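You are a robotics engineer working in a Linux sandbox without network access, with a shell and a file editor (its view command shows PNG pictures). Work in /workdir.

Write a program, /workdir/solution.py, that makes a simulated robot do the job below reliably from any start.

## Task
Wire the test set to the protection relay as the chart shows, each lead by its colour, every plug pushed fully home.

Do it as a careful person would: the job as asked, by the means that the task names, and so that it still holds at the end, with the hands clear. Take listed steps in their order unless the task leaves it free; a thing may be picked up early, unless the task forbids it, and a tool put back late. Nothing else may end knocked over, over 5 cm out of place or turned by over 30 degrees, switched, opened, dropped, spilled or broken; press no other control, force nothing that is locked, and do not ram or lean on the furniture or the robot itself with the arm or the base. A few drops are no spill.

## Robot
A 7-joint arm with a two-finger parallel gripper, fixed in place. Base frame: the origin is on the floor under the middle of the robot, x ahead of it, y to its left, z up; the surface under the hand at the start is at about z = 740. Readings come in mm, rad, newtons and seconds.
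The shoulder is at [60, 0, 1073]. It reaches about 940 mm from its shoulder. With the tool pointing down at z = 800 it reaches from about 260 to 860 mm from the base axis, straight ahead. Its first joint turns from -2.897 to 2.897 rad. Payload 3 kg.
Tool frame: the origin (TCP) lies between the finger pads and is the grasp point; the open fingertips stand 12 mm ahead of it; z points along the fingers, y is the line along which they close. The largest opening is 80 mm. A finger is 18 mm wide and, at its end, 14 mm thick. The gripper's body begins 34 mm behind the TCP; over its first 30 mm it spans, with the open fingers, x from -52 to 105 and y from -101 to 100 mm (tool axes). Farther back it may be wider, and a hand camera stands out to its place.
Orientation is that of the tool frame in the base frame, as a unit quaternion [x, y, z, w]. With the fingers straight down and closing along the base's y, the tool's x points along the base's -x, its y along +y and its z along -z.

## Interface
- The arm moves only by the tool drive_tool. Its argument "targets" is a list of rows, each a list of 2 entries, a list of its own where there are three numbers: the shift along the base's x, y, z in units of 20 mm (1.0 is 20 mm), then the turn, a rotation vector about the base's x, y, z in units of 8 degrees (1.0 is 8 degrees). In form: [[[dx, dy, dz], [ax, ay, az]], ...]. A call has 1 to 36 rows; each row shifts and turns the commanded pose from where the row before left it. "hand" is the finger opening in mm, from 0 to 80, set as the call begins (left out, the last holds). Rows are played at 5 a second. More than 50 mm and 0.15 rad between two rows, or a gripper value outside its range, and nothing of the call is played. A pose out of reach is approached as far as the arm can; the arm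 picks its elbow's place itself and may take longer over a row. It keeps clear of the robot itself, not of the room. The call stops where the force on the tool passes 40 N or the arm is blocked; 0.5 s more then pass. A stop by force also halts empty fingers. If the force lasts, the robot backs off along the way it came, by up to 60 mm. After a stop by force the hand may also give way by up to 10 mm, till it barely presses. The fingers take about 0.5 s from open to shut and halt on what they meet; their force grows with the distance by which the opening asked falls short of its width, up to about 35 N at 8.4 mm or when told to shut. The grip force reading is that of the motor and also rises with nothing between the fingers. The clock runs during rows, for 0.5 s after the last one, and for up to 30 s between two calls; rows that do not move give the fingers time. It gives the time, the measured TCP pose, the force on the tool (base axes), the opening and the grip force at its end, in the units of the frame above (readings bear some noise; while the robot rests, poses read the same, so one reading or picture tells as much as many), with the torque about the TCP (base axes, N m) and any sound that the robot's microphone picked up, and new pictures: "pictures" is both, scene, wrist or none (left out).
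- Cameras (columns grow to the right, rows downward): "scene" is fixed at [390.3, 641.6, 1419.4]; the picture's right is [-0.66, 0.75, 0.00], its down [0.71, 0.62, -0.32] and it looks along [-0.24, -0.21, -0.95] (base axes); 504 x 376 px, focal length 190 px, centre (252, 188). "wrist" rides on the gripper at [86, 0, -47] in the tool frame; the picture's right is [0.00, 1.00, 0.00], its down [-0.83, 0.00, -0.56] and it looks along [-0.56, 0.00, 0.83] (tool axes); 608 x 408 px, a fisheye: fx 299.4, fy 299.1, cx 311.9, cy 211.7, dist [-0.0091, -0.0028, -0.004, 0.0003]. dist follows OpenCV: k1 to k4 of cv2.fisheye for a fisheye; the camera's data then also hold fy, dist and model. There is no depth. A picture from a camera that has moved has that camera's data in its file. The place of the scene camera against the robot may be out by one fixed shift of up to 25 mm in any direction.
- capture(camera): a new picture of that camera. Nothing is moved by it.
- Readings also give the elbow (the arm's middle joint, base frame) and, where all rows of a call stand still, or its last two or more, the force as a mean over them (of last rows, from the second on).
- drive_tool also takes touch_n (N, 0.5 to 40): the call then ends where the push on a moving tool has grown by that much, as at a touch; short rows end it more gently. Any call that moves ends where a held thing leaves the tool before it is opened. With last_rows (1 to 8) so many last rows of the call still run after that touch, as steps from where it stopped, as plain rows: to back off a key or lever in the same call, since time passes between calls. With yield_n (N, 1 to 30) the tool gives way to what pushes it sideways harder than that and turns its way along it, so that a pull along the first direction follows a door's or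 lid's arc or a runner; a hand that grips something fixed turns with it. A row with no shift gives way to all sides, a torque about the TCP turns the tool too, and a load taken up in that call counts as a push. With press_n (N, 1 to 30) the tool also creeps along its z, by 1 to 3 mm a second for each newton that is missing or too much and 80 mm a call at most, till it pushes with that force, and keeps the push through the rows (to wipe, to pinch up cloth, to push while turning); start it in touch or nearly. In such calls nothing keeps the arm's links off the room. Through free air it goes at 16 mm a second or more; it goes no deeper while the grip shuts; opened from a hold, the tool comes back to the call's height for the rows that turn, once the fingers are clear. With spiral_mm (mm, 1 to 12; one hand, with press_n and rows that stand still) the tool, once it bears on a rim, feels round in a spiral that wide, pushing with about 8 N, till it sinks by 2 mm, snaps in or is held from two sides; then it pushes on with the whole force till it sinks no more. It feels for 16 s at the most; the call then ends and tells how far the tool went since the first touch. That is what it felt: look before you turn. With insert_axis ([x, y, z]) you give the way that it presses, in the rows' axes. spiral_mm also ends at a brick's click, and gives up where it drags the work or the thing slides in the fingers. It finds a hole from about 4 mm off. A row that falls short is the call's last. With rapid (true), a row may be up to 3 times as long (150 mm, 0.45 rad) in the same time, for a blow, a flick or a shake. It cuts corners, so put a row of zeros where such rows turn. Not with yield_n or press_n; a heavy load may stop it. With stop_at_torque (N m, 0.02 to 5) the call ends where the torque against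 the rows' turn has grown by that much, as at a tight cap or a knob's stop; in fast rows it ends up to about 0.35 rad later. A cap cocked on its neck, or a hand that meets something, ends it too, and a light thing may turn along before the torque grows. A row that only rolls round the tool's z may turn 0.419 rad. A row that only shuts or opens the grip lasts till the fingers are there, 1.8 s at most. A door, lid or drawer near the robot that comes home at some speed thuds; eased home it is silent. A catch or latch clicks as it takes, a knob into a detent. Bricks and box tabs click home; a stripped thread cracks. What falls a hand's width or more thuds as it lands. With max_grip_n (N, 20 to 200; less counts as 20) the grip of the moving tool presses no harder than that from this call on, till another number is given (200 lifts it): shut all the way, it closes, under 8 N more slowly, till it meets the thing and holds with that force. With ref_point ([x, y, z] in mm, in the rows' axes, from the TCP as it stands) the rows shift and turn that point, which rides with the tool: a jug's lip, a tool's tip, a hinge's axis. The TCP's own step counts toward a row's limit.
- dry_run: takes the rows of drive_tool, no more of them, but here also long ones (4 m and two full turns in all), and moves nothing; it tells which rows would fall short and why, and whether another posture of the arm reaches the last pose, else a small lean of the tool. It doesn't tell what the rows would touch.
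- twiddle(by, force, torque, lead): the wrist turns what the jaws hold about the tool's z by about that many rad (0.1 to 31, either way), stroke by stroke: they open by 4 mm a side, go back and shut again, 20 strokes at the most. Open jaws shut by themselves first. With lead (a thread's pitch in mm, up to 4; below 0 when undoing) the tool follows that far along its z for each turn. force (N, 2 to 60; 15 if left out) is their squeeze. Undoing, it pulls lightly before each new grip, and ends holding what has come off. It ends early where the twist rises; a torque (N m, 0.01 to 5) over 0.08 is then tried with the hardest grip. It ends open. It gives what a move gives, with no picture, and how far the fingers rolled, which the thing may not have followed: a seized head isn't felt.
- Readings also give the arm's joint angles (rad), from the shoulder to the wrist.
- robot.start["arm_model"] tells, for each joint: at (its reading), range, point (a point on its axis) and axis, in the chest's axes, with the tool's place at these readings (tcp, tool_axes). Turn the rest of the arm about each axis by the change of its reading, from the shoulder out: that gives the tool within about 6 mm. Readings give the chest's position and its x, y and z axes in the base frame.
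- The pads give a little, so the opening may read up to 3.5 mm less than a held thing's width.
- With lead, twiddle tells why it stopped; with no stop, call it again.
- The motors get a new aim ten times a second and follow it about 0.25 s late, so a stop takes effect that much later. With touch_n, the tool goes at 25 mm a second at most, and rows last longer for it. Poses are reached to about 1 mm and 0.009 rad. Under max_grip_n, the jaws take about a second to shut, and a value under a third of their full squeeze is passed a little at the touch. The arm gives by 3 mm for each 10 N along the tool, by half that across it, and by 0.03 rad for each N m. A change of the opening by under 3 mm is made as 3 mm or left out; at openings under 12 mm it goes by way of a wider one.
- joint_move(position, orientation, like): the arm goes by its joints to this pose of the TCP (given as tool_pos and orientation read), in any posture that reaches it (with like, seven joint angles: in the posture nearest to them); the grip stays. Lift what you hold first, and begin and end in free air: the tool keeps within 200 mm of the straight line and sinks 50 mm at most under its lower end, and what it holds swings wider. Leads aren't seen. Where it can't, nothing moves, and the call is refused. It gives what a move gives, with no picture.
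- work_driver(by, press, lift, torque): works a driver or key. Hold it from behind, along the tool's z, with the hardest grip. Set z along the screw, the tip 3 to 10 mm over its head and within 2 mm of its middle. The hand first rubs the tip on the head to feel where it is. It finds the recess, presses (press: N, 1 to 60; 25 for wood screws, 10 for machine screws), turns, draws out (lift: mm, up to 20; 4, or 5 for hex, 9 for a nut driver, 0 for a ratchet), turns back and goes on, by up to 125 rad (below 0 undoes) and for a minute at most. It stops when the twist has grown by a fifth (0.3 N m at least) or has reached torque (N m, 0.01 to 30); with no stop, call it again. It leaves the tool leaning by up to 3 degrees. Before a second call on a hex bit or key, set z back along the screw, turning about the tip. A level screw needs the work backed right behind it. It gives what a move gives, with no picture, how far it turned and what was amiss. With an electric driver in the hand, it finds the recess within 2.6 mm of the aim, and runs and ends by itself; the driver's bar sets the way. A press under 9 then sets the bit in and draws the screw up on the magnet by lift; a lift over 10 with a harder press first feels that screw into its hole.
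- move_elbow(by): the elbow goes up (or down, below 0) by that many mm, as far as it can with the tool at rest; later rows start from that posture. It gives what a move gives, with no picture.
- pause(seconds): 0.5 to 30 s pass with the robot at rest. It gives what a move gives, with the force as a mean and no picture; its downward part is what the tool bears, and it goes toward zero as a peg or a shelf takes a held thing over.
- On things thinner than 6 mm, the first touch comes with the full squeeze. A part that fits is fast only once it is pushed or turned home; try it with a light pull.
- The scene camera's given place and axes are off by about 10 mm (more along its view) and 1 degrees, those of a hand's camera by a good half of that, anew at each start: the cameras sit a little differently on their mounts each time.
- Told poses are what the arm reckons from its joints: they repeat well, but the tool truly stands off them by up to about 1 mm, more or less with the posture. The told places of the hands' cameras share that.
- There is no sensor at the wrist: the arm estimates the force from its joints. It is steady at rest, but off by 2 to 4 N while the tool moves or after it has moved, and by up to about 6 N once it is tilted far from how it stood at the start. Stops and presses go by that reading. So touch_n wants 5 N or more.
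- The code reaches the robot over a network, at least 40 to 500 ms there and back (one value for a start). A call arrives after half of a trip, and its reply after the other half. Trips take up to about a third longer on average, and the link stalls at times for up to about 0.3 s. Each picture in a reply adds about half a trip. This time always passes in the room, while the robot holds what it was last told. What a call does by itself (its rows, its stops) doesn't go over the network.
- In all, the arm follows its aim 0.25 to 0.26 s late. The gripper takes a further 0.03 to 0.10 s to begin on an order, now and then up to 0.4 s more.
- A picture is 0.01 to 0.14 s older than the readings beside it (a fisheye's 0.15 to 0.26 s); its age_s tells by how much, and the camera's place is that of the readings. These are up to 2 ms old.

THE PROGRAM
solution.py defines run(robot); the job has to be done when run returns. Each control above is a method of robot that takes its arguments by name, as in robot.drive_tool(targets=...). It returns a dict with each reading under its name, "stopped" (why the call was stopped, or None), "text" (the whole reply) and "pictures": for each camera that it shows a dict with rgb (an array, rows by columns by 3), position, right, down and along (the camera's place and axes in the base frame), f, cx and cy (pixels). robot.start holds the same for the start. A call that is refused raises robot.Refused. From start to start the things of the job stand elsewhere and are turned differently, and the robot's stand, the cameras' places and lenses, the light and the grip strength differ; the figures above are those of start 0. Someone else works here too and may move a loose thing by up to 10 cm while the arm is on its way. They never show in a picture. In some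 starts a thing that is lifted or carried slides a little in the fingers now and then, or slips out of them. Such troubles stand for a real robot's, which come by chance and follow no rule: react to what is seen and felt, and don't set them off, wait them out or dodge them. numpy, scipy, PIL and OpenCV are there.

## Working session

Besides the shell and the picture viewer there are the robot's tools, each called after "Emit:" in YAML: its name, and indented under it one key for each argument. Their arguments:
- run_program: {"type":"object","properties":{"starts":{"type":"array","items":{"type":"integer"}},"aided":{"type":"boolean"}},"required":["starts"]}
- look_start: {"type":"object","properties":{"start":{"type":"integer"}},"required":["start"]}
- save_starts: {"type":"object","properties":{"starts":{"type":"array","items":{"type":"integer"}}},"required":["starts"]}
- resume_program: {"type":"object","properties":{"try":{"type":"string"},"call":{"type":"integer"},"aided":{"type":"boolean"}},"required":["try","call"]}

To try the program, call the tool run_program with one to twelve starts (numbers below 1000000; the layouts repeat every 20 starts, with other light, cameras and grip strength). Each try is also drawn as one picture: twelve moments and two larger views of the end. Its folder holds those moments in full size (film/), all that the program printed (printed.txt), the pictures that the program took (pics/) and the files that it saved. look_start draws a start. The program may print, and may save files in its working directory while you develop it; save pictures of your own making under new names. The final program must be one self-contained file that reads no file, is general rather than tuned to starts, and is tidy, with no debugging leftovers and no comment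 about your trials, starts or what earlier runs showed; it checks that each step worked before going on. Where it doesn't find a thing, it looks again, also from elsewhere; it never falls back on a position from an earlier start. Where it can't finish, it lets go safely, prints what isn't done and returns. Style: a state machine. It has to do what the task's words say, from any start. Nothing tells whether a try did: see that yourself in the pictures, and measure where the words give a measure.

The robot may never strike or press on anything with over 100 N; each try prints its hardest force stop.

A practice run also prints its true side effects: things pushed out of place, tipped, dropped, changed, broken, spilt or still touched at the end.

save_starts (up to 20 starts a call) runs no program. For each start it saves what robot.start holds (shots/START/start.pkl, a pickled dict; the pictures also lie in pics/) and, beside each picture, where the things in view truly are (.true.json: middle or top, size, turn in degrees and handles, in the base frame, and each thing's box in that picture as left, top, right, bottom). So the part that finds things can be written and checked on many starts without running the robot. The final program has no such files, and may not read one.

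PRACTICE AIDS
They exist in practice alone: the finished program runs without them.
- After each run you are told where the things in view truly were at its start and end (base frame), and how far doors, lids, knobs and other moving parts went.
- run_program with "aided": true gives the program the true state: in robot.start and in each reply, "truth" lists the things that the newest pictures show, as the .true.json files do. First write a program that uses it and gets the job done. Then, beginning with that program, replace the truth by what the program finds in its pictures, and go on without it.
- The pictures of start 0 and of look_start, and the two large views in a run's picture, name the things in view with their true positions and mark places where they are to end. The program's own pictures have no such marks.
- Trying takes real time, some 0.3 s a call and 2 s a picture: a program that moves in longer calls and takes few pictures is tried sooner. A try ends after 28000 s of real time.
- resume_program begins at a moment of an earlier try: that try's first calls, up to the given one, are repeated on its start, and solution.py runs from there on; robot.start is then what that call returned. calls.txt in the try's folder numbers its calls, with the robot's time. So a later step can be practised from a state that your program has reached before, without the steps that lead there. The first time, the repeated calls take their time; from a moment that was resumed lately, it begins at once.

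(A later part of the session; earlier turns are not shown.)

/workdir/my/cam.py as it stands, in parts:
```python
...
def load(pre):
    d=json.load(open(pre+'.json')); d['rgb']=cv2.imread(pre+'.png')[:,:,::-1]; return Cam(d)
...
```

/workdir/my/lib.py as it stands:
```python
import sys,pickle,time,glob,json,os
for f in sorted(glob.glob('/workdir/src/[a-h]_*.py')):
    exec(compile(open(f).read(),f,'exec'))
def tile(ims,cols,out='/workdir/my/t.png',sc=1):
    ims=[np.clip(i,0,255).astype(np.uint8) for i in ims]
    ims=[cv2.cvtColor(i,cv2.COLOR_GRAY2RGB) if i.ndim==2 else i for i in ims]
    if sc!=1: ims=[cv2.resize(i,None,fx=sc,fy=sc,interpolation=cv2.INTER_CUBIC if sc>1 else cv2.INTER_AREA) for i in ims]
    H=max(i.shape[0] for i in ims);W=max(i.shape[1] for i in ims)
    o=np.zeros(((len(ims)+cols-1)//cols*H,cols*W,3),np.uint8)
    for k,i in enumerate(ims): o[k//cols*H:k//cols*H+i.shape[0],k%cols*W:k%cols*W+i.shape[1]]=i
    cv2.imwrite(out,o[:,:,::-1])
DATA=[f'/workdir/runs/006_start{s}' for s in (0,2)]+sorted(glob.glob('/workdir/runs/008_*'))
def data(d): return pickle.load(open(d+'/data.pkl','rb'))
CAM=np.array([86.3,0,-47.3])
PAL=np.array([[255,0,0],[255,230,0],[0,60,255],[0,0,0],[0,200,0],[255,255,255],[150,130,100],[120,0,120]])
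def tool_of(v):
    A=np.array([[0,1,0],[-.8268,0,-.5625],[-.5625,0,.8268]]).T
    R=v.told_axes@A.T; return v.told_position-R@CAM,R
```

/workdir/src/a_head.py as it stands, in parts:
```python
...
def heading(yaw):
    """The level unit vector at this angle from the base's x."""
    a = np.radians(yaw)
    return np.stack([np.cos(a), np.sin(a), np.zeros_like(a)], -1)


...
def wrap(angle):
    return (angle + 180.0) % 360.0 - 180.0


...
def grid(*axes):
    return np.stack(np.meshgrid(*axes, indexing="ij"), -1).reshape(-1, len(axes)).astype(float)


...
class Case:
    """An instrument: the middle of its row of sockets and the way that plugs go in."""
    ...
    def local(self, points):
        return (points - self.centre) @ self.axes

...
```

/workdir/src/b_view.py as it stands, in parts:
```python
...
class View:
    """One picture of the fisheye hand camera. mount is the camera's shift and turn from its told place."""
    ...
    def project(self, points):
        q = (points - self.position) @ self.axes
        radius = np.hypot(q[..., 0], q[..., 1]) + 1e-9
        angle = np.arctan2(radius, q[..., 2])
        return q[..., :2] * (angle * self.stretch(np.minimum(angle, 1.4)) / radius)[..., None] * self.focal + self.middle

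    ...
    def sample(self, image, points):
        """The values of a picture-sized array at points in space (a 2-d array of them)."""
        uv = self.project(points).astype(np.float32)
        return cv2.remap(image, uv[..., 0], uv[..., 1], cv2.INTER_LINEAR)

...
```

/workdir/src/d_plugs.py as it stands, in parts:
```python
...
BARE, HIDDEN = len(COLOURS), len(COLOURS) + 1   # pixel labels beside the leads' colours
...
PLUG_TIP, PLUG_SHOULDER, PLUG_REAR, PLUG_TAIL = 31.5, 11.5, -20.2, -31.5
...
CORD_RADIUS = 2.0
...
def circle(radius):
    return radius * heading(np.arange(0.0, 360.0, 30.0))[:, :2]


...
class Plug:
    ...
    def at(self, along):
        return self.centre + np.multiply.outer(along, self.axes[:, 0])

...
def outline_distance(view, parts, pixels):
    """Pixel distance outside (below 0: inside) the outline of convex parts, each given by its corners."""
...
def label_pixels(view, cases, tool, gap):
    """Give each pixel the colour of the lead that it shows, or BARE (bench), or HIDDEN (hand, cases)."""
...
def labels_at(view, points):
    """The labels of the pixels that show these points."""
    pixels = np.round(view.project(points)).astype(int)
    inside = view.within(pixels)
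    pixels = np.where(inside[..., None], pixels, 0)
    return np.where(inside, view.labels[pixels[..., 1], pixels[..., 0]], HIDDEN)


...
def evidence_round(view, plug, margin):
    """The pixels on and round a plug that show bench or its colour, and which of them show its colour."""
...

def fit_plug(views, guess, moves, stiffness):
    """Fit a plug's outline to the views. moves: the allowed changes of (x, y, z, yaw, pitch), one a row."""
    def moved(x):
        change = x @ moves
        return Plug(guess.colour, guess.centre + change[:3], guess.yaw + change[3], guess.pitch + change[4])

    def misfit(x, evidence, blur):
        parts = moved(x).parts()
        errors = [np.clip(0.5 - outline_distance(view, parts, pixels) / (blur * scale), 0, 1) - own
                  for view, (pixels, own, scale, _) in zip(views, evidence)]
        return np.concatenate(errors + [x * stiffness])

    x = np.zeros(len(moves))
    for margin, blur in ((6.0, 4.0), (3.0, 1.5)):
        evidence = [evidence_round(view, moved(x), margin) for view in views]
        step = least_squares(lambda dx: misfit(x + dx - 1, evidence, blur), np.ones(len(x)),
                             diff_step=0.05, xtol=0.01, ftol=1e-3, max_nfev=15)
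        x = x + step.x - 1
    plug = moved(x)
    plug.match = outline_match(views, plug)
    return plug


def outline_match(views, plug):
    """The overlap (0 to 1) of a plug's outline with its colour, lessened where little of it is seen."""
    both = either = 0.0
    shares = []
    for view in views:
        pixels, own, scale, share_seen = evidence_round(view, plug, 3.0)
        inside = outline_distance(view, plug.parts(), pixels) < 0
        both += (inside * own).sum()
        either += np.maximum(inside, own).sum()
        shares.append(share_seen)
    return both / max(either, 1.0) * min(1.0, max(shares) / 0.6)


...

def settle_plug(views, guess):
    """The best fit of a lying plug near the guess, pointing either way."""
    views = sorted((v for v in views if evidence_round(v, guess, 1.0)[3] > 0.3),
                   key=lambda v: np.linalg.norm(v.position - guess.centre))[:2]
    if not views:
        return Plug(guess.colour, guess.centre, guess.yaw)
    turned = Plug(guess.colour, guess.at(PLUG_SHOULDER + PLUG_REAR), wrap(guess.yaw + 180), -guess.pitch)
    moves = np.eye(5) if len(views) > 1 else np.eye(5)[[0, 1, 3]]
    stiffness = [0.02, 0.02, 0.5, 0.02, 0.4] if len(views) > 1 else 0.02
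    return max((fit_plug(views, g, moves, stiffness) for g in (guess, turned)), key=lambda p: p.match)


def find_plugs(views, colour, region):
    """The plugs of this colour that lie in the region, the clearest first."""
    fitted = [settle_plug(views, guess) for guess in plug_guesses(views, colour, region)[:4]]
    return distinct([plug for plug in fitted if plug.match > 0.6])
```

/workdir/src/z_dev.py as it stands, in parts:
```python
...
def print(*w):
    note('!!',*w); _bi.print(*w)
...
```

Emit:
resume_program:
  try: "009_start2"
  call: 88

```text
start 2: the program ran to its end; ended at 223 s after 6 calls; force stops 0; side effects: none; picture: runs/011_start2/film.png
truly, at the start (base frame, mm): red test lead middle [109.0, -413.0, 743.0]; red plug middle [230.0, -491.0, 746.0], turned -132.0 degrees; red plug middle [199.0, -525.0, 746.0], turned -132.0 degrees; yellow test lead middle [423.0, -151.0, 743.0]; yellow plug middle [473.0, -286.0, 746.0], turned -169.0 degrees; yellow plug middle [429.0, -295.0, 746.0], turned -169.0 degrees; blue test lead middle [36.0, -501.0, 743.0]; blue plug middle [165.0, -575.0, 746.0], turned -126.0 degrees; blue plug middle [136.0, -592.0, 746.0], turned -122.0 degrees; black test lead middle [272.0, -245.0, 743.0]; black plug middle [369.0, -350.0, 746.0], turned -146.0 degrees; black plug middle [332.0, -375.0, 746.0], turned -146.0 degrees; green test lead middle [4.0, -531.0, 743.0]; green plug middle [111.0, -644.0, 746.0], turned -140.0 degrees; green plug middle [58.0, -649.0, 746.0], turned -136.0 degrees; white test lead middle [200.0, -310.0, 743.0]
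truly, at the end (base frame, mm): red test lead middle [109.0, -413.0, 743.0]; red plug middle [230.0, -491.0, 746.0], turned -132.0 degrees; red plug middle [199.0, -525.0, 746.0], turned -132.0 degrees; yellow test lead middle [333.0, -281.0, 752.0]; yellow plug middle [450.0, -371.0, 785.0], turned -135.0 degrees; yellow plug middle [449.0, -315.0, 746.0], turned -89.0 degrees; blue test lead middle [33.0, -505.0, 743.0]; blue plug middle [163.0, -575.0, 746.0], turned -119.0 degrees; blue plug middle [136.0, -592.0, 746.0], turned -122.0 degrees; black test lead middle [234.0, -416.0, 763.0]; black plug middle [396.0, -425.0, 785.0], turned -135.0 degrees; black plug middle [260.0, -585.0, 785.0], turned -134.0 degrees; green test lead middle [4.0, -531.0, 743.0]; green plug middle [111.0, -644.0, 746.0], turned -140.0 degrees; green plug middle [58.0, -649.0, 746.0], turned -136.0 degrees; white test lead middle [178.0, -474.0, 763.0]
touch 214.9 d 12.8 z 794.3 F 3.5 [2.5, -2.4, 2.2] 11.5 ["stopped in row 6: the force on the tool changed by as much as was asked; the commanded pose now lies on the row's line, as far along as the tool got"] stopped in row 6: the force on the tool changed by as much as was asked; the commanded pose now lies on the row's line, as far along as the tool got
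press 217.2 d 23.1 z 793.9 F -26.7 [-19.6, 18.2, 8.8] 11.5 ['mean force: [-14.19, 12.09, 6.78]', 'heard: snap'] None
still 218.3 d 23.2 z 793.9 F -26.5 [-19.4, 18.1, 8.8] 11.5 ['mean force: [-19.55, 18.28, 8.86]'] None
press 220.2 d 23.3 z 793.9 F -29.6 [-21.5, 20.4, 8.2] 11.5 ['mean force: [-21.34, 20.17, 8.6]'] None
open 222.1 d 23.5 z 794.0 F -0.8 [-0.5, 0.7, 2.5] 21.6 ['mean force: [-0.52, 0.77, 2.48]'] None
still 223.2 d 23.4 z 793.9 F -0.8 [-0.4, 0.8, 2.4] 21.6 ['mean force: [-0.4, 0.72, 2.54]'] None
['stopped', 'text', 't', 'tool_pos', 'orientation', 'contact_force', 'mean force', 'ft_torque', 'finger_gap', 'grasp_force', 'joint angles', 'elbow', "joints allow a turn about the tool's z of", 'chest position', 'chest axes', 'pictures']
```

```bash
cd /workdir; cat >> my/lib.py <<'E'
def calls(run): return sorted(int(os.path.basename(f)[:4]) for f in glob.glob(f'/workdir/runs/{run}/rec/*.pkl'))
def rec(run,c): return pickle.load(open(f'/workdir/runs/{run}/rec/{c:04d}.pkl','rb'))
def rview(run,c,ref=None):
    d=rec(run,c); e=rec(run,ref) if ref else d
    v=View(d['r']['pictures']['wrist'],e['mount']); cases=[Case(*x) for x in e['cases']]
    v.labels=label_pixels(v,cases,(np.array(d['r']['tool_pos']),Rotation.from_quat(d['r']['orientation']).as_matrix()),d['r']['finger_gap'])
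    v.d=e; v.cases=cases; v.bench=e['bench']; v.call=c
    return v
def mid_of(cases):
    one,other=cases; return Case((one.centre+other.centre)/2, one.yaw+wrap(other.yaw-one.yaw)/2)
def reg(v,centre,ahead,left):
    a,l=np.meshgrid(np.arange(*ahead,2.0),np.arange(*left,2.0),indexing='ij')
    return Case(centre,mid_of(v.cases).yaw).at(a,l,v.bench+6-centre[2])
def episodes(run):
    "lists of calls: survey views followed by the close view"
    out=[];cur=[]
    for c in calls(run):
        s=rec(run,c)['state']
        if s=='survey': cur.append(c)
        elif s=='look_closely': out.append(cur+[c]); cur=[]
        else: cur=[]
    return out
SOCK={(c,0):c for c in range(6)}; SOCK.update({(c,1):t for c,t in enumerate([0,2,4,1,5,3])})
E
cat > my/t9.py <<'E'
exec(open('/workdir/my/lib.py').read())
import itertools
def fit2(views,guess,moves,stiffness,grow=True):
    def moved(x):
        change=x[:-1]@moves
        return Plug(guess.colour,guess.centre+change[:3],guess.yaw+change[3],guess.pitch+change[4])
    def misfit(x,evidence,blur):
        parts=moved(x).parts()
        errors=[np.clip(0.5-(outline_distance(view,parts,pixels)-x[-1])/(blur*scale),0,1)-own for view,(pixels,own,scale,_) in zip(views,evidence)]
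        return np.concatenate(errors+[x*np.append(stiffness,0.5 if grow else 1000)])
    x=np.zeros(len(moves)+1)
    for margin,blur in ((6.0,4.0),(3.0,1.5)):
        evidence=[evidence_round(view,moved(x),margin) for view in views]
        step=least_squares(lambda dx:misfit(x+dx-1,evidence,blur),np.ones(len(x)),diff_step=0.05,xtol=0.01,ftol=1e-3,max_nfev=15)
        x=x+step.x-1
    return moved(x),x[-1]
for run in sys.argv[1:]:
  for ep in episodes(run)[:5]:
    vs=[rview(run,c) for c in ep]; v=vs[-1]
    R=reg(v,v.position,(-60,60),(-70,70))
    for col in range(6):
        for p in find_plugs([v],col,R):
            if mid_of(v.cases).local(p.centre)[0]>-45 and abs(mid_of(v.cases).local(p.centre)[1])<270: continue
            use=[u for u in vs if evidence_round(u,p,1.0)[3]>0.3]
            a=settle_plug(vs,p)
            b,g=fit2(use,p,np.eye(5),[.02,.02,.5,.02,.4])
            print(run[4:],ep[-1],COLOURS[col],len(use),'old z %.1f p %.1f'%(a.centre[2]-v.bench-6,a.pitch),'new z %.1f p %.1f grow %.2f'%(b.centre[2]-v.bench-6,b.pitch,g),'dxy',((b.centre-p.centre)@p.axes)[:2].round(1))
E
python3 my/t9.py 009_start1 009_start0 009_start2 009_start4; nproc
```

```text
start1 16 black 4 old z -4.4 p -0.5 new z -0.6 p 0.2 grow -0.61 dxy [-0.2  0.4]
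start1 16 white 4 old z 2.1 p 0.2 new z 0.8 p 0.3 grow 0.38 dxy [-0.1  0.3]
start1 16 white 4 old z 3.4 p 0.2 new z 0.6 p 0.3 grow 0.36 dxy [-0.3  0.2]
start1 32 red 4 old z 1.7 p 1.4 new z -0.3 p 0.3 grow 0.13 dxy [-0.1  0.1]
start1 32 white 4 old z 4.9 p -1.5 new z 0.6 p 0.3 grow 0.37 dxy [-0.4  0. ]
start1 48 green 3 old z 4.1 p -2.1 new z -0.0 p -0.7 grow 0.12 dxy [-0.5 -0.2]
start1 48 green 3 old z -0.0 p -1.6 new z -0.3 p -1.2 grow 0.10 dxy [-0.2 -0.2]
start1 64 black 4 old z -1.9 p -0.9 new z -0.5 p 0.1 grow -0.49 dxy [-0.1 -0.1]
start1 64 black 4 old z 0.2 p 0.0 new z -0.1 p -0.0 grow -0.57 dxy [-0.1 -0.2]
start1 80 black 4 old z 0.5 p 0.3 new z 0.1 p 0.6 grow -0.56 dxy [-0.1 -0.1]
start0 16 black 4 old z -1.5 p -1.4 new z -0.1 p -0.3 grow -0.40 dxy [-0.9  0.1]
start0 16 black 4 old z -3.1 p -1.4 new z 0.1 p -0.2 grow -0.47 dxy [-0.6  0.3]
start0 32 black 4 old z -0.9 p -0.3 new z -0.6 p -0.5 grow -0.36 dxy [-0.1  0.1]
start0 32 white 4 old z 1.6 p -0.1 new z 0.9 p 0.1 grow 0.47 dxy [-0.8  0.4]
start0 39 white 4 old z 2.3 p -0.0 new z 0.6 p -0.1 grow 0.36 dxy [-0.7  0. ]
start0 39 white 4 old z 2.7 p 0.6 new z 0.5 p 0.3 grow 0.43 dxy [-0.6 -0.2]
start0 55 green 3 old z 1.1 p -0.8 new z 0.1 p -0.3 grow 0.17 dxy [-0.4 -0. ]
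start0 55 green 3 old z 2.1 p -1.4 new z -0.1 p -0.5 grow 0.21 dxy [-0.3  0. ]
start0 71 blue 4 old z -0.5 p 1.5 new z -0.0 p -0.8 grow 0.17 dxy [ 0.7 -0.2]
start0 71 blue 4 old z -2.1 p 1.5 new z 0.0 p -0.2 grow -0.13 dxy [ 1.  -0.2]
start0 71 green 3 old z 0.4 p 0.2 new z 0.5 p -0.1 grow 0.33 dxy [-0.  -0.1]
start2 16 black 4 old z 0.0 p -2.1 new z -0.9 p -0.5 grow -0.59 dxy [-0.1 -0.2]
start2 16 black 4 old z -0.8 p -0.1 new z -0.6 p -0.0 grow -0.65 dxy [-0.2 -0.3]
start2 32 black 4 old z 10.7 p -3.9 new z -1.7 p 0.9 grow 0.91 dxy [-2.3  0.1]
start2 32 white 4 old z 2.4 p 0.1 new z 0.6 p -0.1 grow 0.45 dxy [-0.4 -0.1]
start2 32 white 4 old z 4.5 p -0.8 new z 0.8 p 0.4 grow 0.74 dxy [-0.4 -0.2]
start2 48 black 4 old z -1.8 p -0.9 new z -0.9 p -1.0 grow -0.33 dxy [0.1 0.2]
start2 48 white 4 old z 4.3 p 0.5 new z 0.9 p 0.2 grow 0.60 dxy [-0.2  0.2]
start2 64 black 4 old z -2.4 p -0.5 new z -0.8 p -0.7 grow -0.40 dxy [-0.1 -0.1]
start2 80 yellow 3 old z -0.4 p 0.8 new z -0.9 p 0.0 grow 0.53 dxy [ 0.1 -0.3]
start2 80 yellow 3 old z -0.9 p 0.6 new z -1.4 p -0.1 grow 0.46 dxy [ 0.2 -0.1]
start4 20 yellow 3 old z 1.2 p 0.5 new z -0.4 p 0.0 grow 0.67 dxy [-0.4  0.1]
start4 20 black 3 old z -1.4 p -0.8 new z -0.3 p -0.1 grow -0.53 dxy [-0.1 -0. ]
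start4 20 black 4 old z -3.0 p -0.3 new z -0.6 p -0.4 grow -0.57 dxy [-0.7 -0.2]
start4 36 black 4 old z -1.0 p -0.3 new z -0.6 p -0.3 grow -0.32 dxy [-0.2  0.2]
start4 36 white 4 old z 1.9 p 0.1 new z 0.8 p 0.5 grow 0.18 dxy [-0.2  0.6]
start4 52 white 4 old z 0.9 p -0.4 new z 0.4 p 0.1 grow 0.18 dxy [-0.4 -0.2]
start4 71 blue 4 old z -1.0 p -0.0 new z 0.8 p 0.1 grow -0.05 dxy [-0.3 -0.4]
start4 71 blue 3 old z -0.4 p -0.1 new z 1.0 p 0.1 grow 0.01 dxy [-0.3 -0.2]
start4 71 green 3 old z -0.1 p -0.4 new z 0.5 p -0.4 grow 0.14 dxy [-0.3  0. ]
start4 71 white 4 old z 4.5 p 0.2 new z 4.0 p 0.3 grow 0.29 dxy [-0.6 -1.7]
start4 87 green 3 old z 5.0 p -1.5 new z 1.2 p -0.4 grow 0.19 dxy [-0.1 -0.5]
start4 87 green 3 old z 5.6 p -3.1 new z 1.1 p -0.2 grow 0.10 dxy [-0.4 -0.2]
2
```

```bash
cd /workdir; python3 - <<'E'
import re
p='src/d_plugs.py'; s=open(p).read()
old=s[s.index('def fit_plug('):s.index('def outline_match(')]
new='''def fit_plug(views, guess, moves, stiffness):
    """Fit a plug's outline to the views. moves: the allowed changes of (x, y, z, yaw, pitch), one a row.

    How far its colour bleeds over the outline is fitted too, or that would be taken for nearness.
    """
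    def moved(x):
        change = x[:-1] @ moves
        return Plug(guess.colour, guess.centre + change[:3], guess.yaw + change[3], guess.pitch + change[4])

    def misfit(x, evidence, blur):
        parts = moved(x).parts()
        errors = [np.clip(0.5 - (outline_distance(view, parts, pixels) - x[-1]) / (blur * scale), 0, 1) - own
                  for view, (pixels, own, scale, _) in zip(views, evidence)]
        return np.concatenate(errors + [x * [*stiffness, 2.0]])

    x = np.zeros(len(moves) + 1)
    for margin, blur in ((6.0, 4.0), (3.0, 1.5)):
        evidence = [evidence_round(view, moved(x), margin) for view in views]
        step = least_squares(lambda dx: misfit(x + dx - 1, evidence, blur), np.ones(len(x)),
                             diff_step=0.05, xtol=0.01, ftol=1e-3, max_nfev=15)
        x = x + step.x - 1
    plug = moved(x)
    plug.match = outline_match(views, plug)
    return plug


'''
s=s.replace(old,new)
old=s[s.index('def settle_plug('):s.index('def find_plugs(')]
new='''def settle_plug(views, guess, most=2):
    """The best fit of a lying plug near the guess, pointing either way, to the most nearest views."""
    views = sorted((v for v in views if evidence_round(v, guess, 1.0)[3] > 0.3),
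                   key=lambda v: np.linalg.norm(v.position - guess.centre))[:most]
    if not views:
        return Plug(guess.colour, guess.centre, guess.yaw)
    turned = Plug(guess.colour, guess.at(PLUG_SHOULDER + PLUG_REAR), wrap(guess.yaw + 180), -guess.pitch)
    free = [0, 1, 2, 3, 4] if len(views) > 1 else [0, 1, 3]
    stiffness = np.array([0.02, 0.02, 0.5, 0.02, 0.4])[free]
    return max((fit_plug(views, g, np.eye(5)[free], stiffness) for g in (guess, turned)), key=lambda p: p.match)


'''
s=s.replace(old,new)
s=s.rstrip('\n')+'''


CORD_STEP = 5.0


def trace_cord(views, plug, bench, length):
    """Points CORD_STEP apart along the cord that leaves a plug, as far as it can be followed."""
    penalties = []
    for view in views:
        own = (view.labels == plug.colour).astype(np.uint8)
        off = cv2.distanceTransform(1 - own, cv2.DIST_L2, 3)
        depth = cv2.distanceTransform(own, cv2.DIST_L2, 3)
        penalty = np.minimum(0.3 + 0.4 * off, np.where(view.labels == BARE, 2.0, 0.8))
        penalties.append(np.where(own, 0.3 - 0.15 * np.minimum(depth, 2.0), penalty).astype(np.float32) - 0.8)
    turns, climbs = grid([-27, -16, -7, 0, 7, 16, 27], [-2.5, 0, 2.5]).T
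    paths, yaws, costs = plug.at(np.array([[PLUG_TAIL]])), np.array([plug.yaw + 180.0]), np.zeros(1)
    for _ in range(int(length / CORD_STEP)):
        yaw = yaws[:, None] + turns
        tips = paths[:, -1:] + CORD_STEP * heading(yaw) + np.outer(climbs, UP)
        tips[..., 2] = np.maximum(tips[..., 2], bench + CORD_RADIUS)
        cost = costs[:, None] + (turns / 27) ** 2 * 0.7 + 0.06 * np.abs(climbs) + 0.006 * (tips[..., 2] - bench)
        for view, penalty in zip(views, penalties):
            cost += view.sample(penalty, tips)
        if paths.shape[1] > 4:
            retraced = np.linalg.norm(tips[:, :, None] - paths[:, None, :-4], axis=-1).min(-1) < 3.5
            cost += 2.0 * retraced
        order = np.argsort(cost.ravel())
        states = np.column_stack([tips.reshape(-1, 3) / [1.5, 1.5, 2.5], yaw.ravel() / 10]).round()[order]
        keep = order[np.sort(np.unique(states, axis=0, return_index=True)[1])[:120]]
        paths = np.concatenate([paths[keep // len(turns)], tips.reshape(-1, 1, 3)[keep]], 1)
        yaws, costs = yaw.ravel()[keep], cost.ravel()[keep]
    seen = np.flatnonzero(np.any([labels_at(view, paths[0]) == plug.colour for view in views], 0))
    seen = np.append(0, seen)
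    breaks = np.flatnonzero(np.diff(seen) * CORD_STEP > 70)
    return paths[0, :seen[breaks[0] if len(breaks) else -1] + 1]


def crossings(views):
    """The pairs (upper, lower) of leads that cross: the lower one is seen cut into more pieces."""
    votes = np.zeros((len(COLOURS), len(COLOURS)))
    plain = [COLOURS.index("black"), COLOURS.index("white")]
    for view in views:
        pieces, reach = [], []
        for colour in range(len(COLOURS)):
            _, index, stats, _ = cv2.connectedComponentsWithStats((view.labels == colour).astype(np.uint8))
            pieces.append(np.where(stats[index, cv2.CC_STAT_AREA] > 40, index, 0))
            reach.append(cv2.dilate((pieces[-1] > 0).astype(np.uint8), np.ones((9, 9))) > 0)
        for one, other in permutations(range(len(COLOURS)), 2):
            mine, theirs = (np.count_nonzero(np.unique(pieces[a][reach[b]])) for a, b in ((one, other), (other, one)))
            if one in plain and other not in plain:
                mine = 1 if theirs > 1 else mine
            elif other in plain and one not in plain:
                theirs = 1 if mine > 1 else theirs
            votes[one, other] += np.sign(theirs - mine) * (min(mine, theirs) > 0)
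    return {(upper, lower) for upper, lower in np.argwhere(votes > 0).tolist()}
'''
open(p,'w').write(s)
E
cat > my/t10.py <<'E'
exec(open('/workdir/my/lib.py').read())
ims=[]
for run in ['009_start0','009_start1','009_start2','009_start4']:
    cs=[c for c in calls(run) if rec(run,c)['state']=='touch_bench']; ep=episodes(run)[0]
    vs=[rview(run,c,ep[0]) for c in cs]
    print(run,[[(COLOURS[a],COLOURS[b]) for a,b in crossings([v])] for v in vs+[rview(run,c) for c in ep[:3]]])
    for v in vs: ims+= [v.rgb[::-1,::-1][250:,60:-60]]
    for v in vs: ims+= [PAL[v.labels][::-1,::-1][250:,60:-60]]
tile(ims,2,sc=1.6)
E
rm -f my/t.png; python3 my/t10.py
```

```text
009_start0 [[], [('black', 'white')], [('black', 'white')], [('black', 'white')], []]
009_start1 [[('white', 'black'), ('white', 'red')], [('white', 'black'), ('white', 'red')], [('white', 'red')], [('white', 'black'), ('white', 'red')], [('white', 'red')]]
009_start2 [[('blue', 'green')], [], [('black', 'blue')], [], [('blue', 'green')]]
009_start4 [[('white', 'red')], [('white', 'red')], [('white', 'red')], [('white', 'red')], [('white', 'red')]]
```

View /workdir/my/t.png

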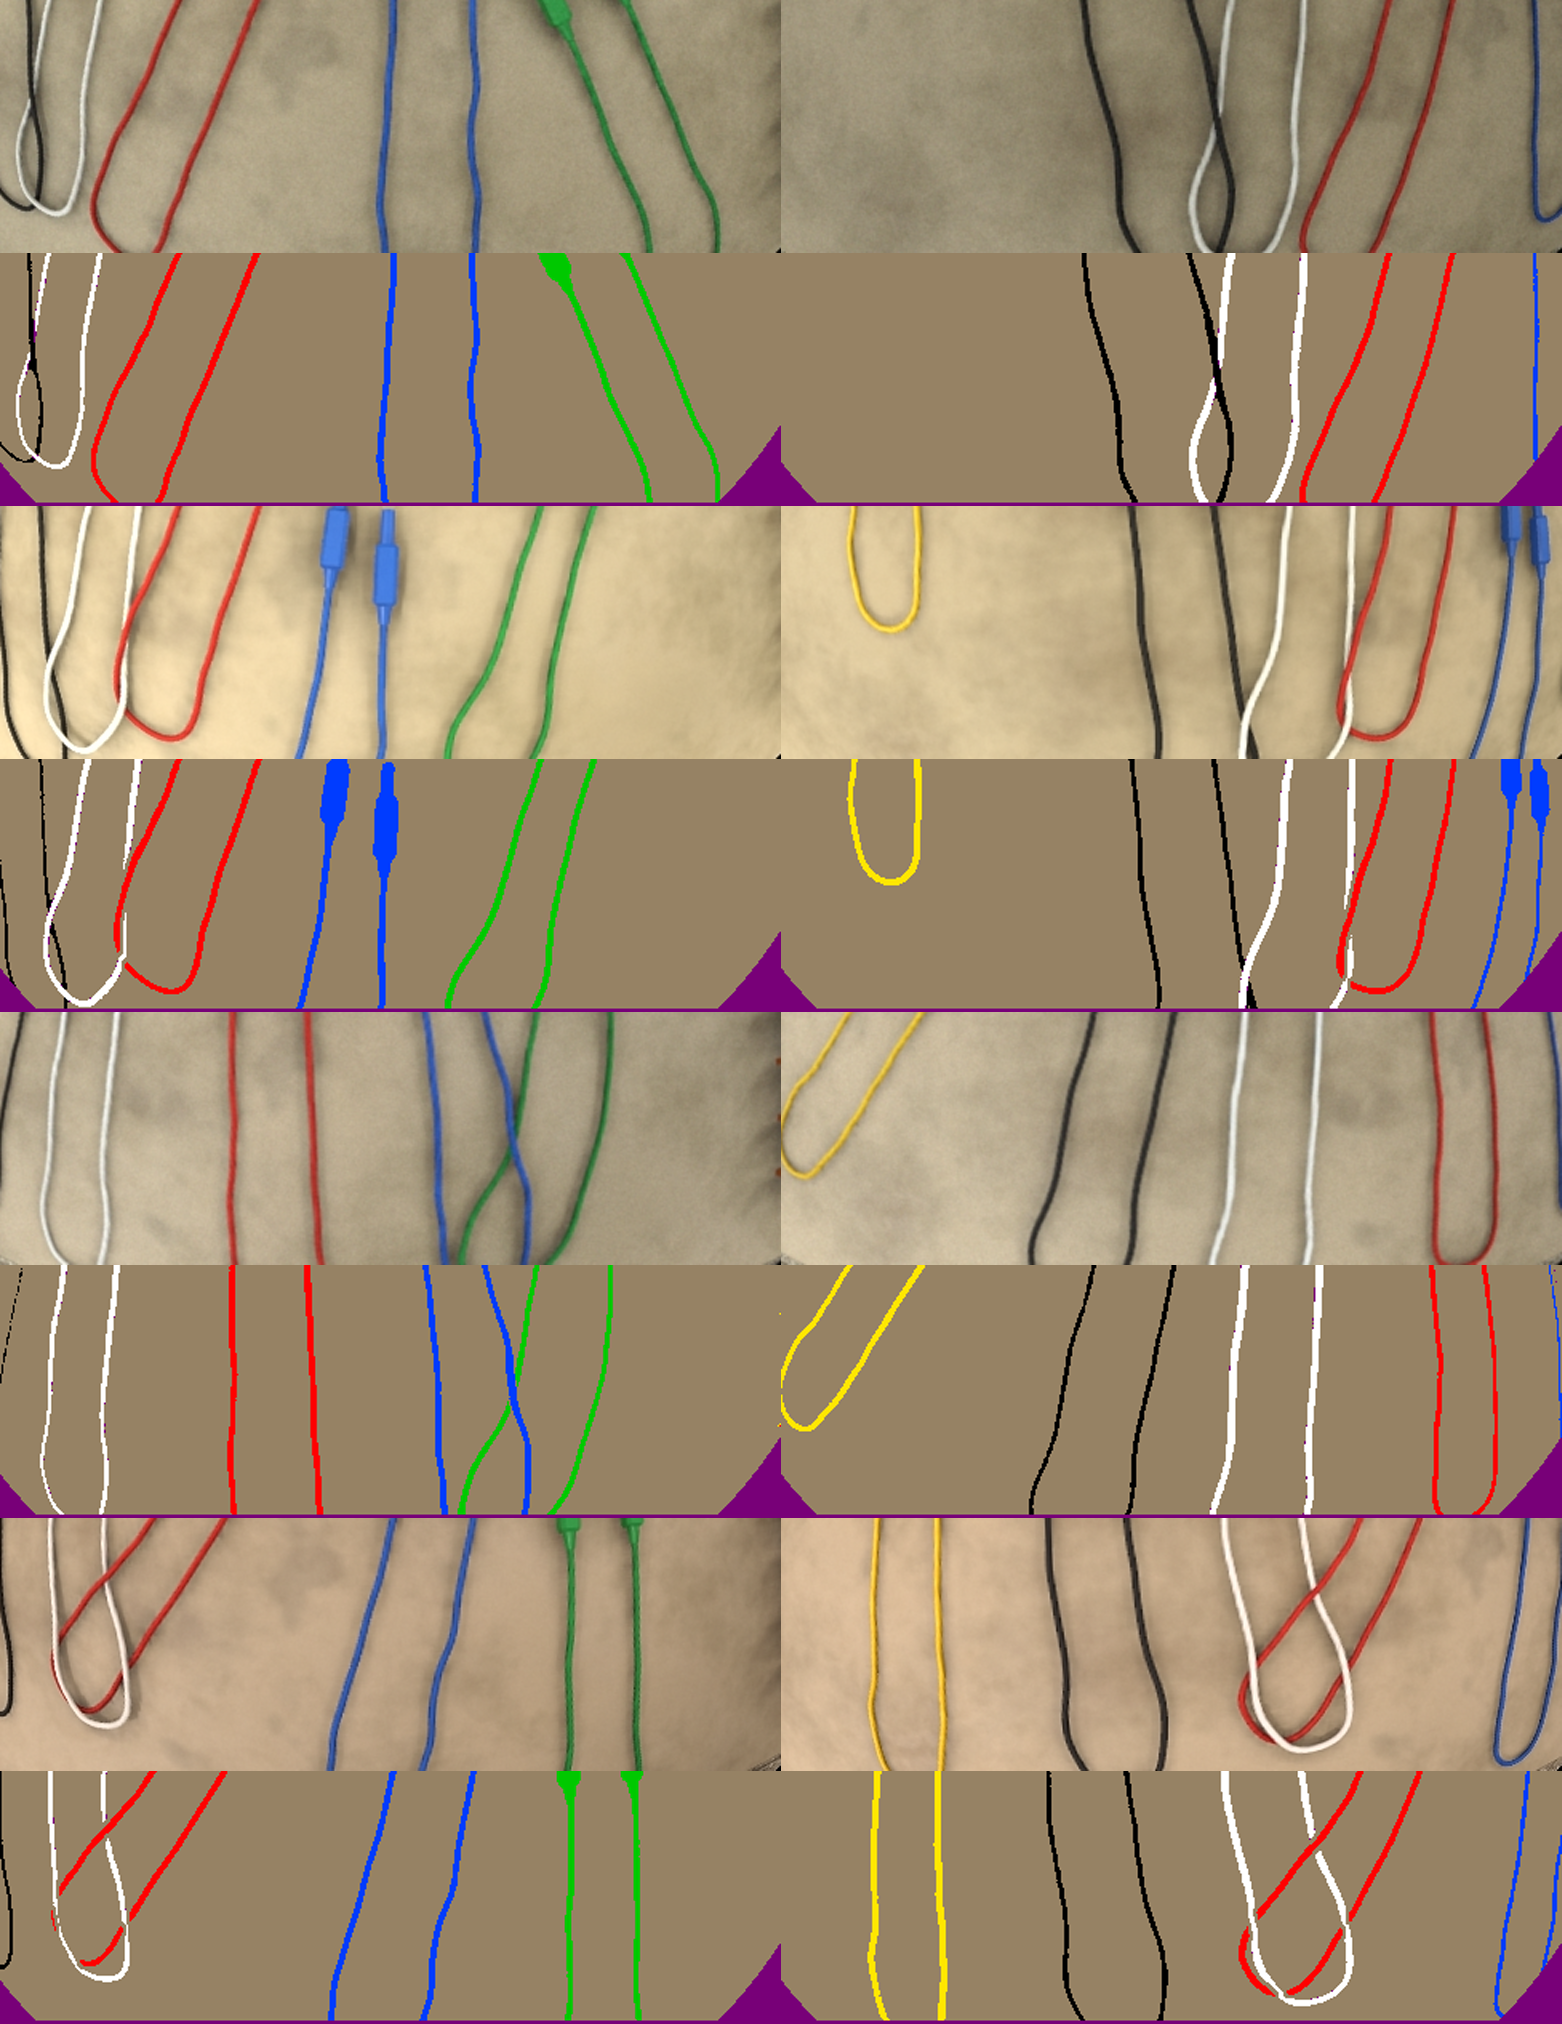

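```bash
cd /workdir; python3 - <<'E'
p='src/d_plugs.py'; s=open(p).read()
s=s[:s.index('def crossings(')]+'''def covers(views, colour, cord):
    """{colour of a lead that lies over this cord: how far along the cord it first does}."""
    along = np.arange(0.0, CORD_STEP * (len(cord) - 1), 1.0)
    points = np.stack([np.interp(along, CORD_STEP * np.arange(len(cord)), axis) for axis in cord.T], 1)
    round_about = np.concatenate([radius * heading(np.arange(0.0, 360.0, 15.0)) for radius in (3.5, 6.0)])
    votes = np.stack([labels_at(view, points) for view in views])
    distances = np.stack([np.linalg.norm(points - view.position, axis=1) for view in views])
    nearest = np.where(votes == HIDDEN, np.inf, distances).argmin(0)
    labels = votes[nearest, np.arange(len(points))]
    # Black and white are not told next to a strong colour, so a gap in them proves nothing.
    covered = (labels != colour) & (labels < (BARE if COLOURS[colour] in ("black", "white") else HIDDEN))
    found = {}
    for i in np.flatnonzero(covered[1:] & covered[:-1]):
        others = labels_at(views[nearest[i]], points[i] + round_about)
        others = others[(others != colour) & (others < BARE)]
        if len(others) >= 3:
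            found.setdefault(int(np.bincount(others).argmax()), along[i])
    return found
'''
open(p,'w').write(s)
E
cat > my/t10.py <<'E'
exec(open('/workdir/my/lib.py').read())
ims=[]
for a in sys.argv[1:]:
    run,k=a.split(':'); ep=episodes(run)[int(k)]
    vs=[rview(run,c) for c in ep[:3]]; v=vs[1]; m=mid_of(v.cases)
    R=reg(v,m.centre,(-400,150),(-520,520)); im=cv2.resize(v.rgb.astype(np.uint8),None,fx=1.5,fy=1.5,interpolation=cv2.INTER_CUBIC)
    print(a,ep)
    for col in range(6):
        n=sum((col,w) not in v.d['seated'] for w in (0,1))
        if not n: continue
        t=time.time(); ps=find_plugs(vs,col,R)[:n]; t1=time.time()-t
        for p in ps:
            t=time.time(); c=trace_cord(vs,p,v.bench,260)
            print('  ',COLOURS[col],m.local(p.centre).round(),round(p.match,2),len(c),'zmax',round(c[:,2].max()-v.bench),{COLOURS[k]:s for k,s in covers(vs,col,c).items()},'%.2f %.2f'%(t1,time.time()-t))
            for q in v.project(c): cv2.circle(im,tuple(np.round(q*1.5+.25).astype(int).tolist()),1,(255,0,255),-1)
    ims.append(im[::-1,::-1])
tile(ims,2)
E
rm -f my/t.png; python3 my/t10.py 009_start0:0 009_start1:0 009_start2:0 009_start4:0 009_start0:11 009_start2:14
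```

```text
009_start0:0 [13, 14, 15, 16]
   red [-104.  -76.  -39.] 0.93 53 zmax 5 {} 0.35 0.17
   red [-87. -34. -40.] 0.92 53 zmax 5 {} 0.35 0.17
   yellow [ 41. 325. -39.] 0.87 53 zmax 4 {} 0.56 0.16
   yellow [ 61. 366. -41.] 0.83 53 zmax 3 {} 0.56 0.16
   blue [ -92. -136.  -39.] 0.94 38 zmax 6 {} 0.29 0.17
   blue [ -93. -181.  -39.] 0.93 41 zmax 6 {} 0.29 0.17
   black [-77. 143. -39.] 0.88 42 zmax 6 {'white': np.float64(200.0)} 0.33 0.17
   black [-77. 193. -39.] 0.86 53 zmax 6 {'white': np.float64(243.0)} 0.33 0.17
   green [-127. -266.  -38.] 0.94 31 zmax 7 {} 0.32 0.16
   green [-145. -225.  -38.] 0.94 28 zmax 7 {} 0.32 0.16
   white [-65.  44. -38.] 0.9 53 zmax 10 {} 0.31 0.18
   white [-63.  88. -38.] 0.89 53 zmax 7 {'black': np.float64(122.0)} 0.31 0.17
009_start1:0 [13, 14, 15, 16]
   red [-61. -86. -39.] 0.94 53 zmax 6 {'white': np.float64(246.0)} 0.28 0.16
   red [-55. -41. -39.] 0.93 53 zmax 7 {'white': np.float64(199.0)} 0.28 0.17
   yellow [  9. 353. -40.] 0.88 53 zmax 5 {} 0.31 0.17
   yellow [ 15. 308. -39.] 0.85 53 zmax 5 {} 0.31 0.17
   blue [-178. -136.  -39.] 0.94 19 zmax 6 {} 0.30 0.16
   blue [-158. -109.  -39.] 0.94 24 zmax 6 {} 0.30 0.16
   black [-105.  102.  -39.] 0.86 36 zmax 6 {'white': np.float64(127.0)} 0.28 0.17
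   black [-110.  146.  -39.] 0.84 33 zmax 6 {} 0.28 0.18
   green [-100. -285.  -40.] 0.92 53 zmax 7 {} 0.36 0.17
   green [ -82. -245.  -40.] 0.92 53 zmax 5 {} 0.36 0.17
   white [-87.   7. -38.] 0.91 43 zmax 7 {'red': np.float64(114.0)} 0.43 0.16
   white [-62.  47. -38.] 0.9 53 zmax 7 {} 0.43 0.16
009_start2:0 [13, 14, 15, 16]
   red [-93. -85. -39.] 0.94 38 zmax 6 {} 0.29 0.17
   red [-95. -40. -40.] 0.93 41 zmax 6 {} 0.29 0.17
   yellow [-61. 278. -40.] 0.9 53 zmax 4 {} 0.43 0.16
   yellow [-87. 241. -40.] 0.88 53 zmax 5 {} 0.43 0.15
   blue [ -83. -146.  -39.] 0.93 53 zmax 6 {'green': np.float64(231.0)} 0.33 0.17
   blue [ -92. -177.  -39.] 0.92 53 zmax 6 {'green': np.float64(208.0)} 0.33 0.17
   black [-101.  115.  -39.] 0.83 38 zmax 6 {} 0.31 0.16
   black [-92. 159. -39.] 0.83 43 zmax 8 {} 0.31 0.17
   green [-109. -272.  -39.] 0.9 53 zmax 7 {} 0.28 0.17
   green [ -74. -232.  -39.] 0.89 53 zmax 6 {'blue': np.float64(121.0)} 0.28 0.17
   white [-102.   35.  -38.] 0.89 39 zmax 7 {} 0.42 0.17
   white [-98.  79. -38.] 0.86 36 zmax 7 {} 0.42 0.16
009_start4:0 [17, 18, 19, 20]
   red [-67. -44. -39.] 0.94 53 zmax 5 {'white': np.float64(181.0)} 0.31 0.17
   red [-91. -73. -39.] 0.92 53 zmax 6 {'white': np.float64(151.0)} 0.31 0.17
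   yellow [-95. 316. -40.] 0.88 34 zmax 5 {} 0.32 0.17
   yellow [-94. 271. -39.] 0.82 42 zmax 5 {} 0.32 0.17
   blue [-116. -190.  -39.] 0.95 36 zmax 6 {} 0.34 0.16
   blue [-106. -146.  -39.] 0.94 37 zmax 6 {} 0.34 0.16
   black [-71. 163. -39.] 0.84 53 zmax 6 {} 0.26 0.16
   black [-77. 207. -39.] 0.82 53 zmax 6 {} 0.26 0.17
   green [-141. -286.  -39.] 0.93 29 zmax 6 {} 0.28 0.17
   green [-141. -240.  -39.] 0.92 36 zmax 6 {} 0.28 0.17
   white [-46.  57. -38.] 0.93 53 zmax 10 {'red': np.float64(117.0)} 0.29 0.16
   white [-63. 102. -38.] 0.93 53 zmax 7 {} 0.29 0.16
009_start0:11 [176, 177, 178, 179]
   red [ -12. -165.  -41.] 0.8 53 zmax 14 {'yellow': np.float64(90.0), 'blue': np.float64(189.0)} 0.22 0.17
   black [-30. 144. -37.] 0.7 16 zmax 11 {'yellow': np.float64(45.0), 'green': np.float64(57.0)} 0.36 0.17
   white [-40. 111. -37.] 0.91 8 zmax 20 {'green': np.float64(9.0), 'yellow': np.float64(12.0)} 0.33 0.19
009_start2:14 [204, 205, 206, 207]
   red [ -57. -118.  -37.] 0.79 53 zmax 12 {'white': np.float64(26.0), 'blue': np.float64(102.0), 'black': np.float64(245.0)} 0.29 0.18
   yellow [-38. 177. -38.] 0.83 53 zmax 15 {'red': np.float64(11.0)} 0.28 0.16
   blue [ -59. -139.  -41.] 0.83 47 zmax 20 {'white': np.float64(16.0), 'red': np.float64(51.0)} 0.20 0.18
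```

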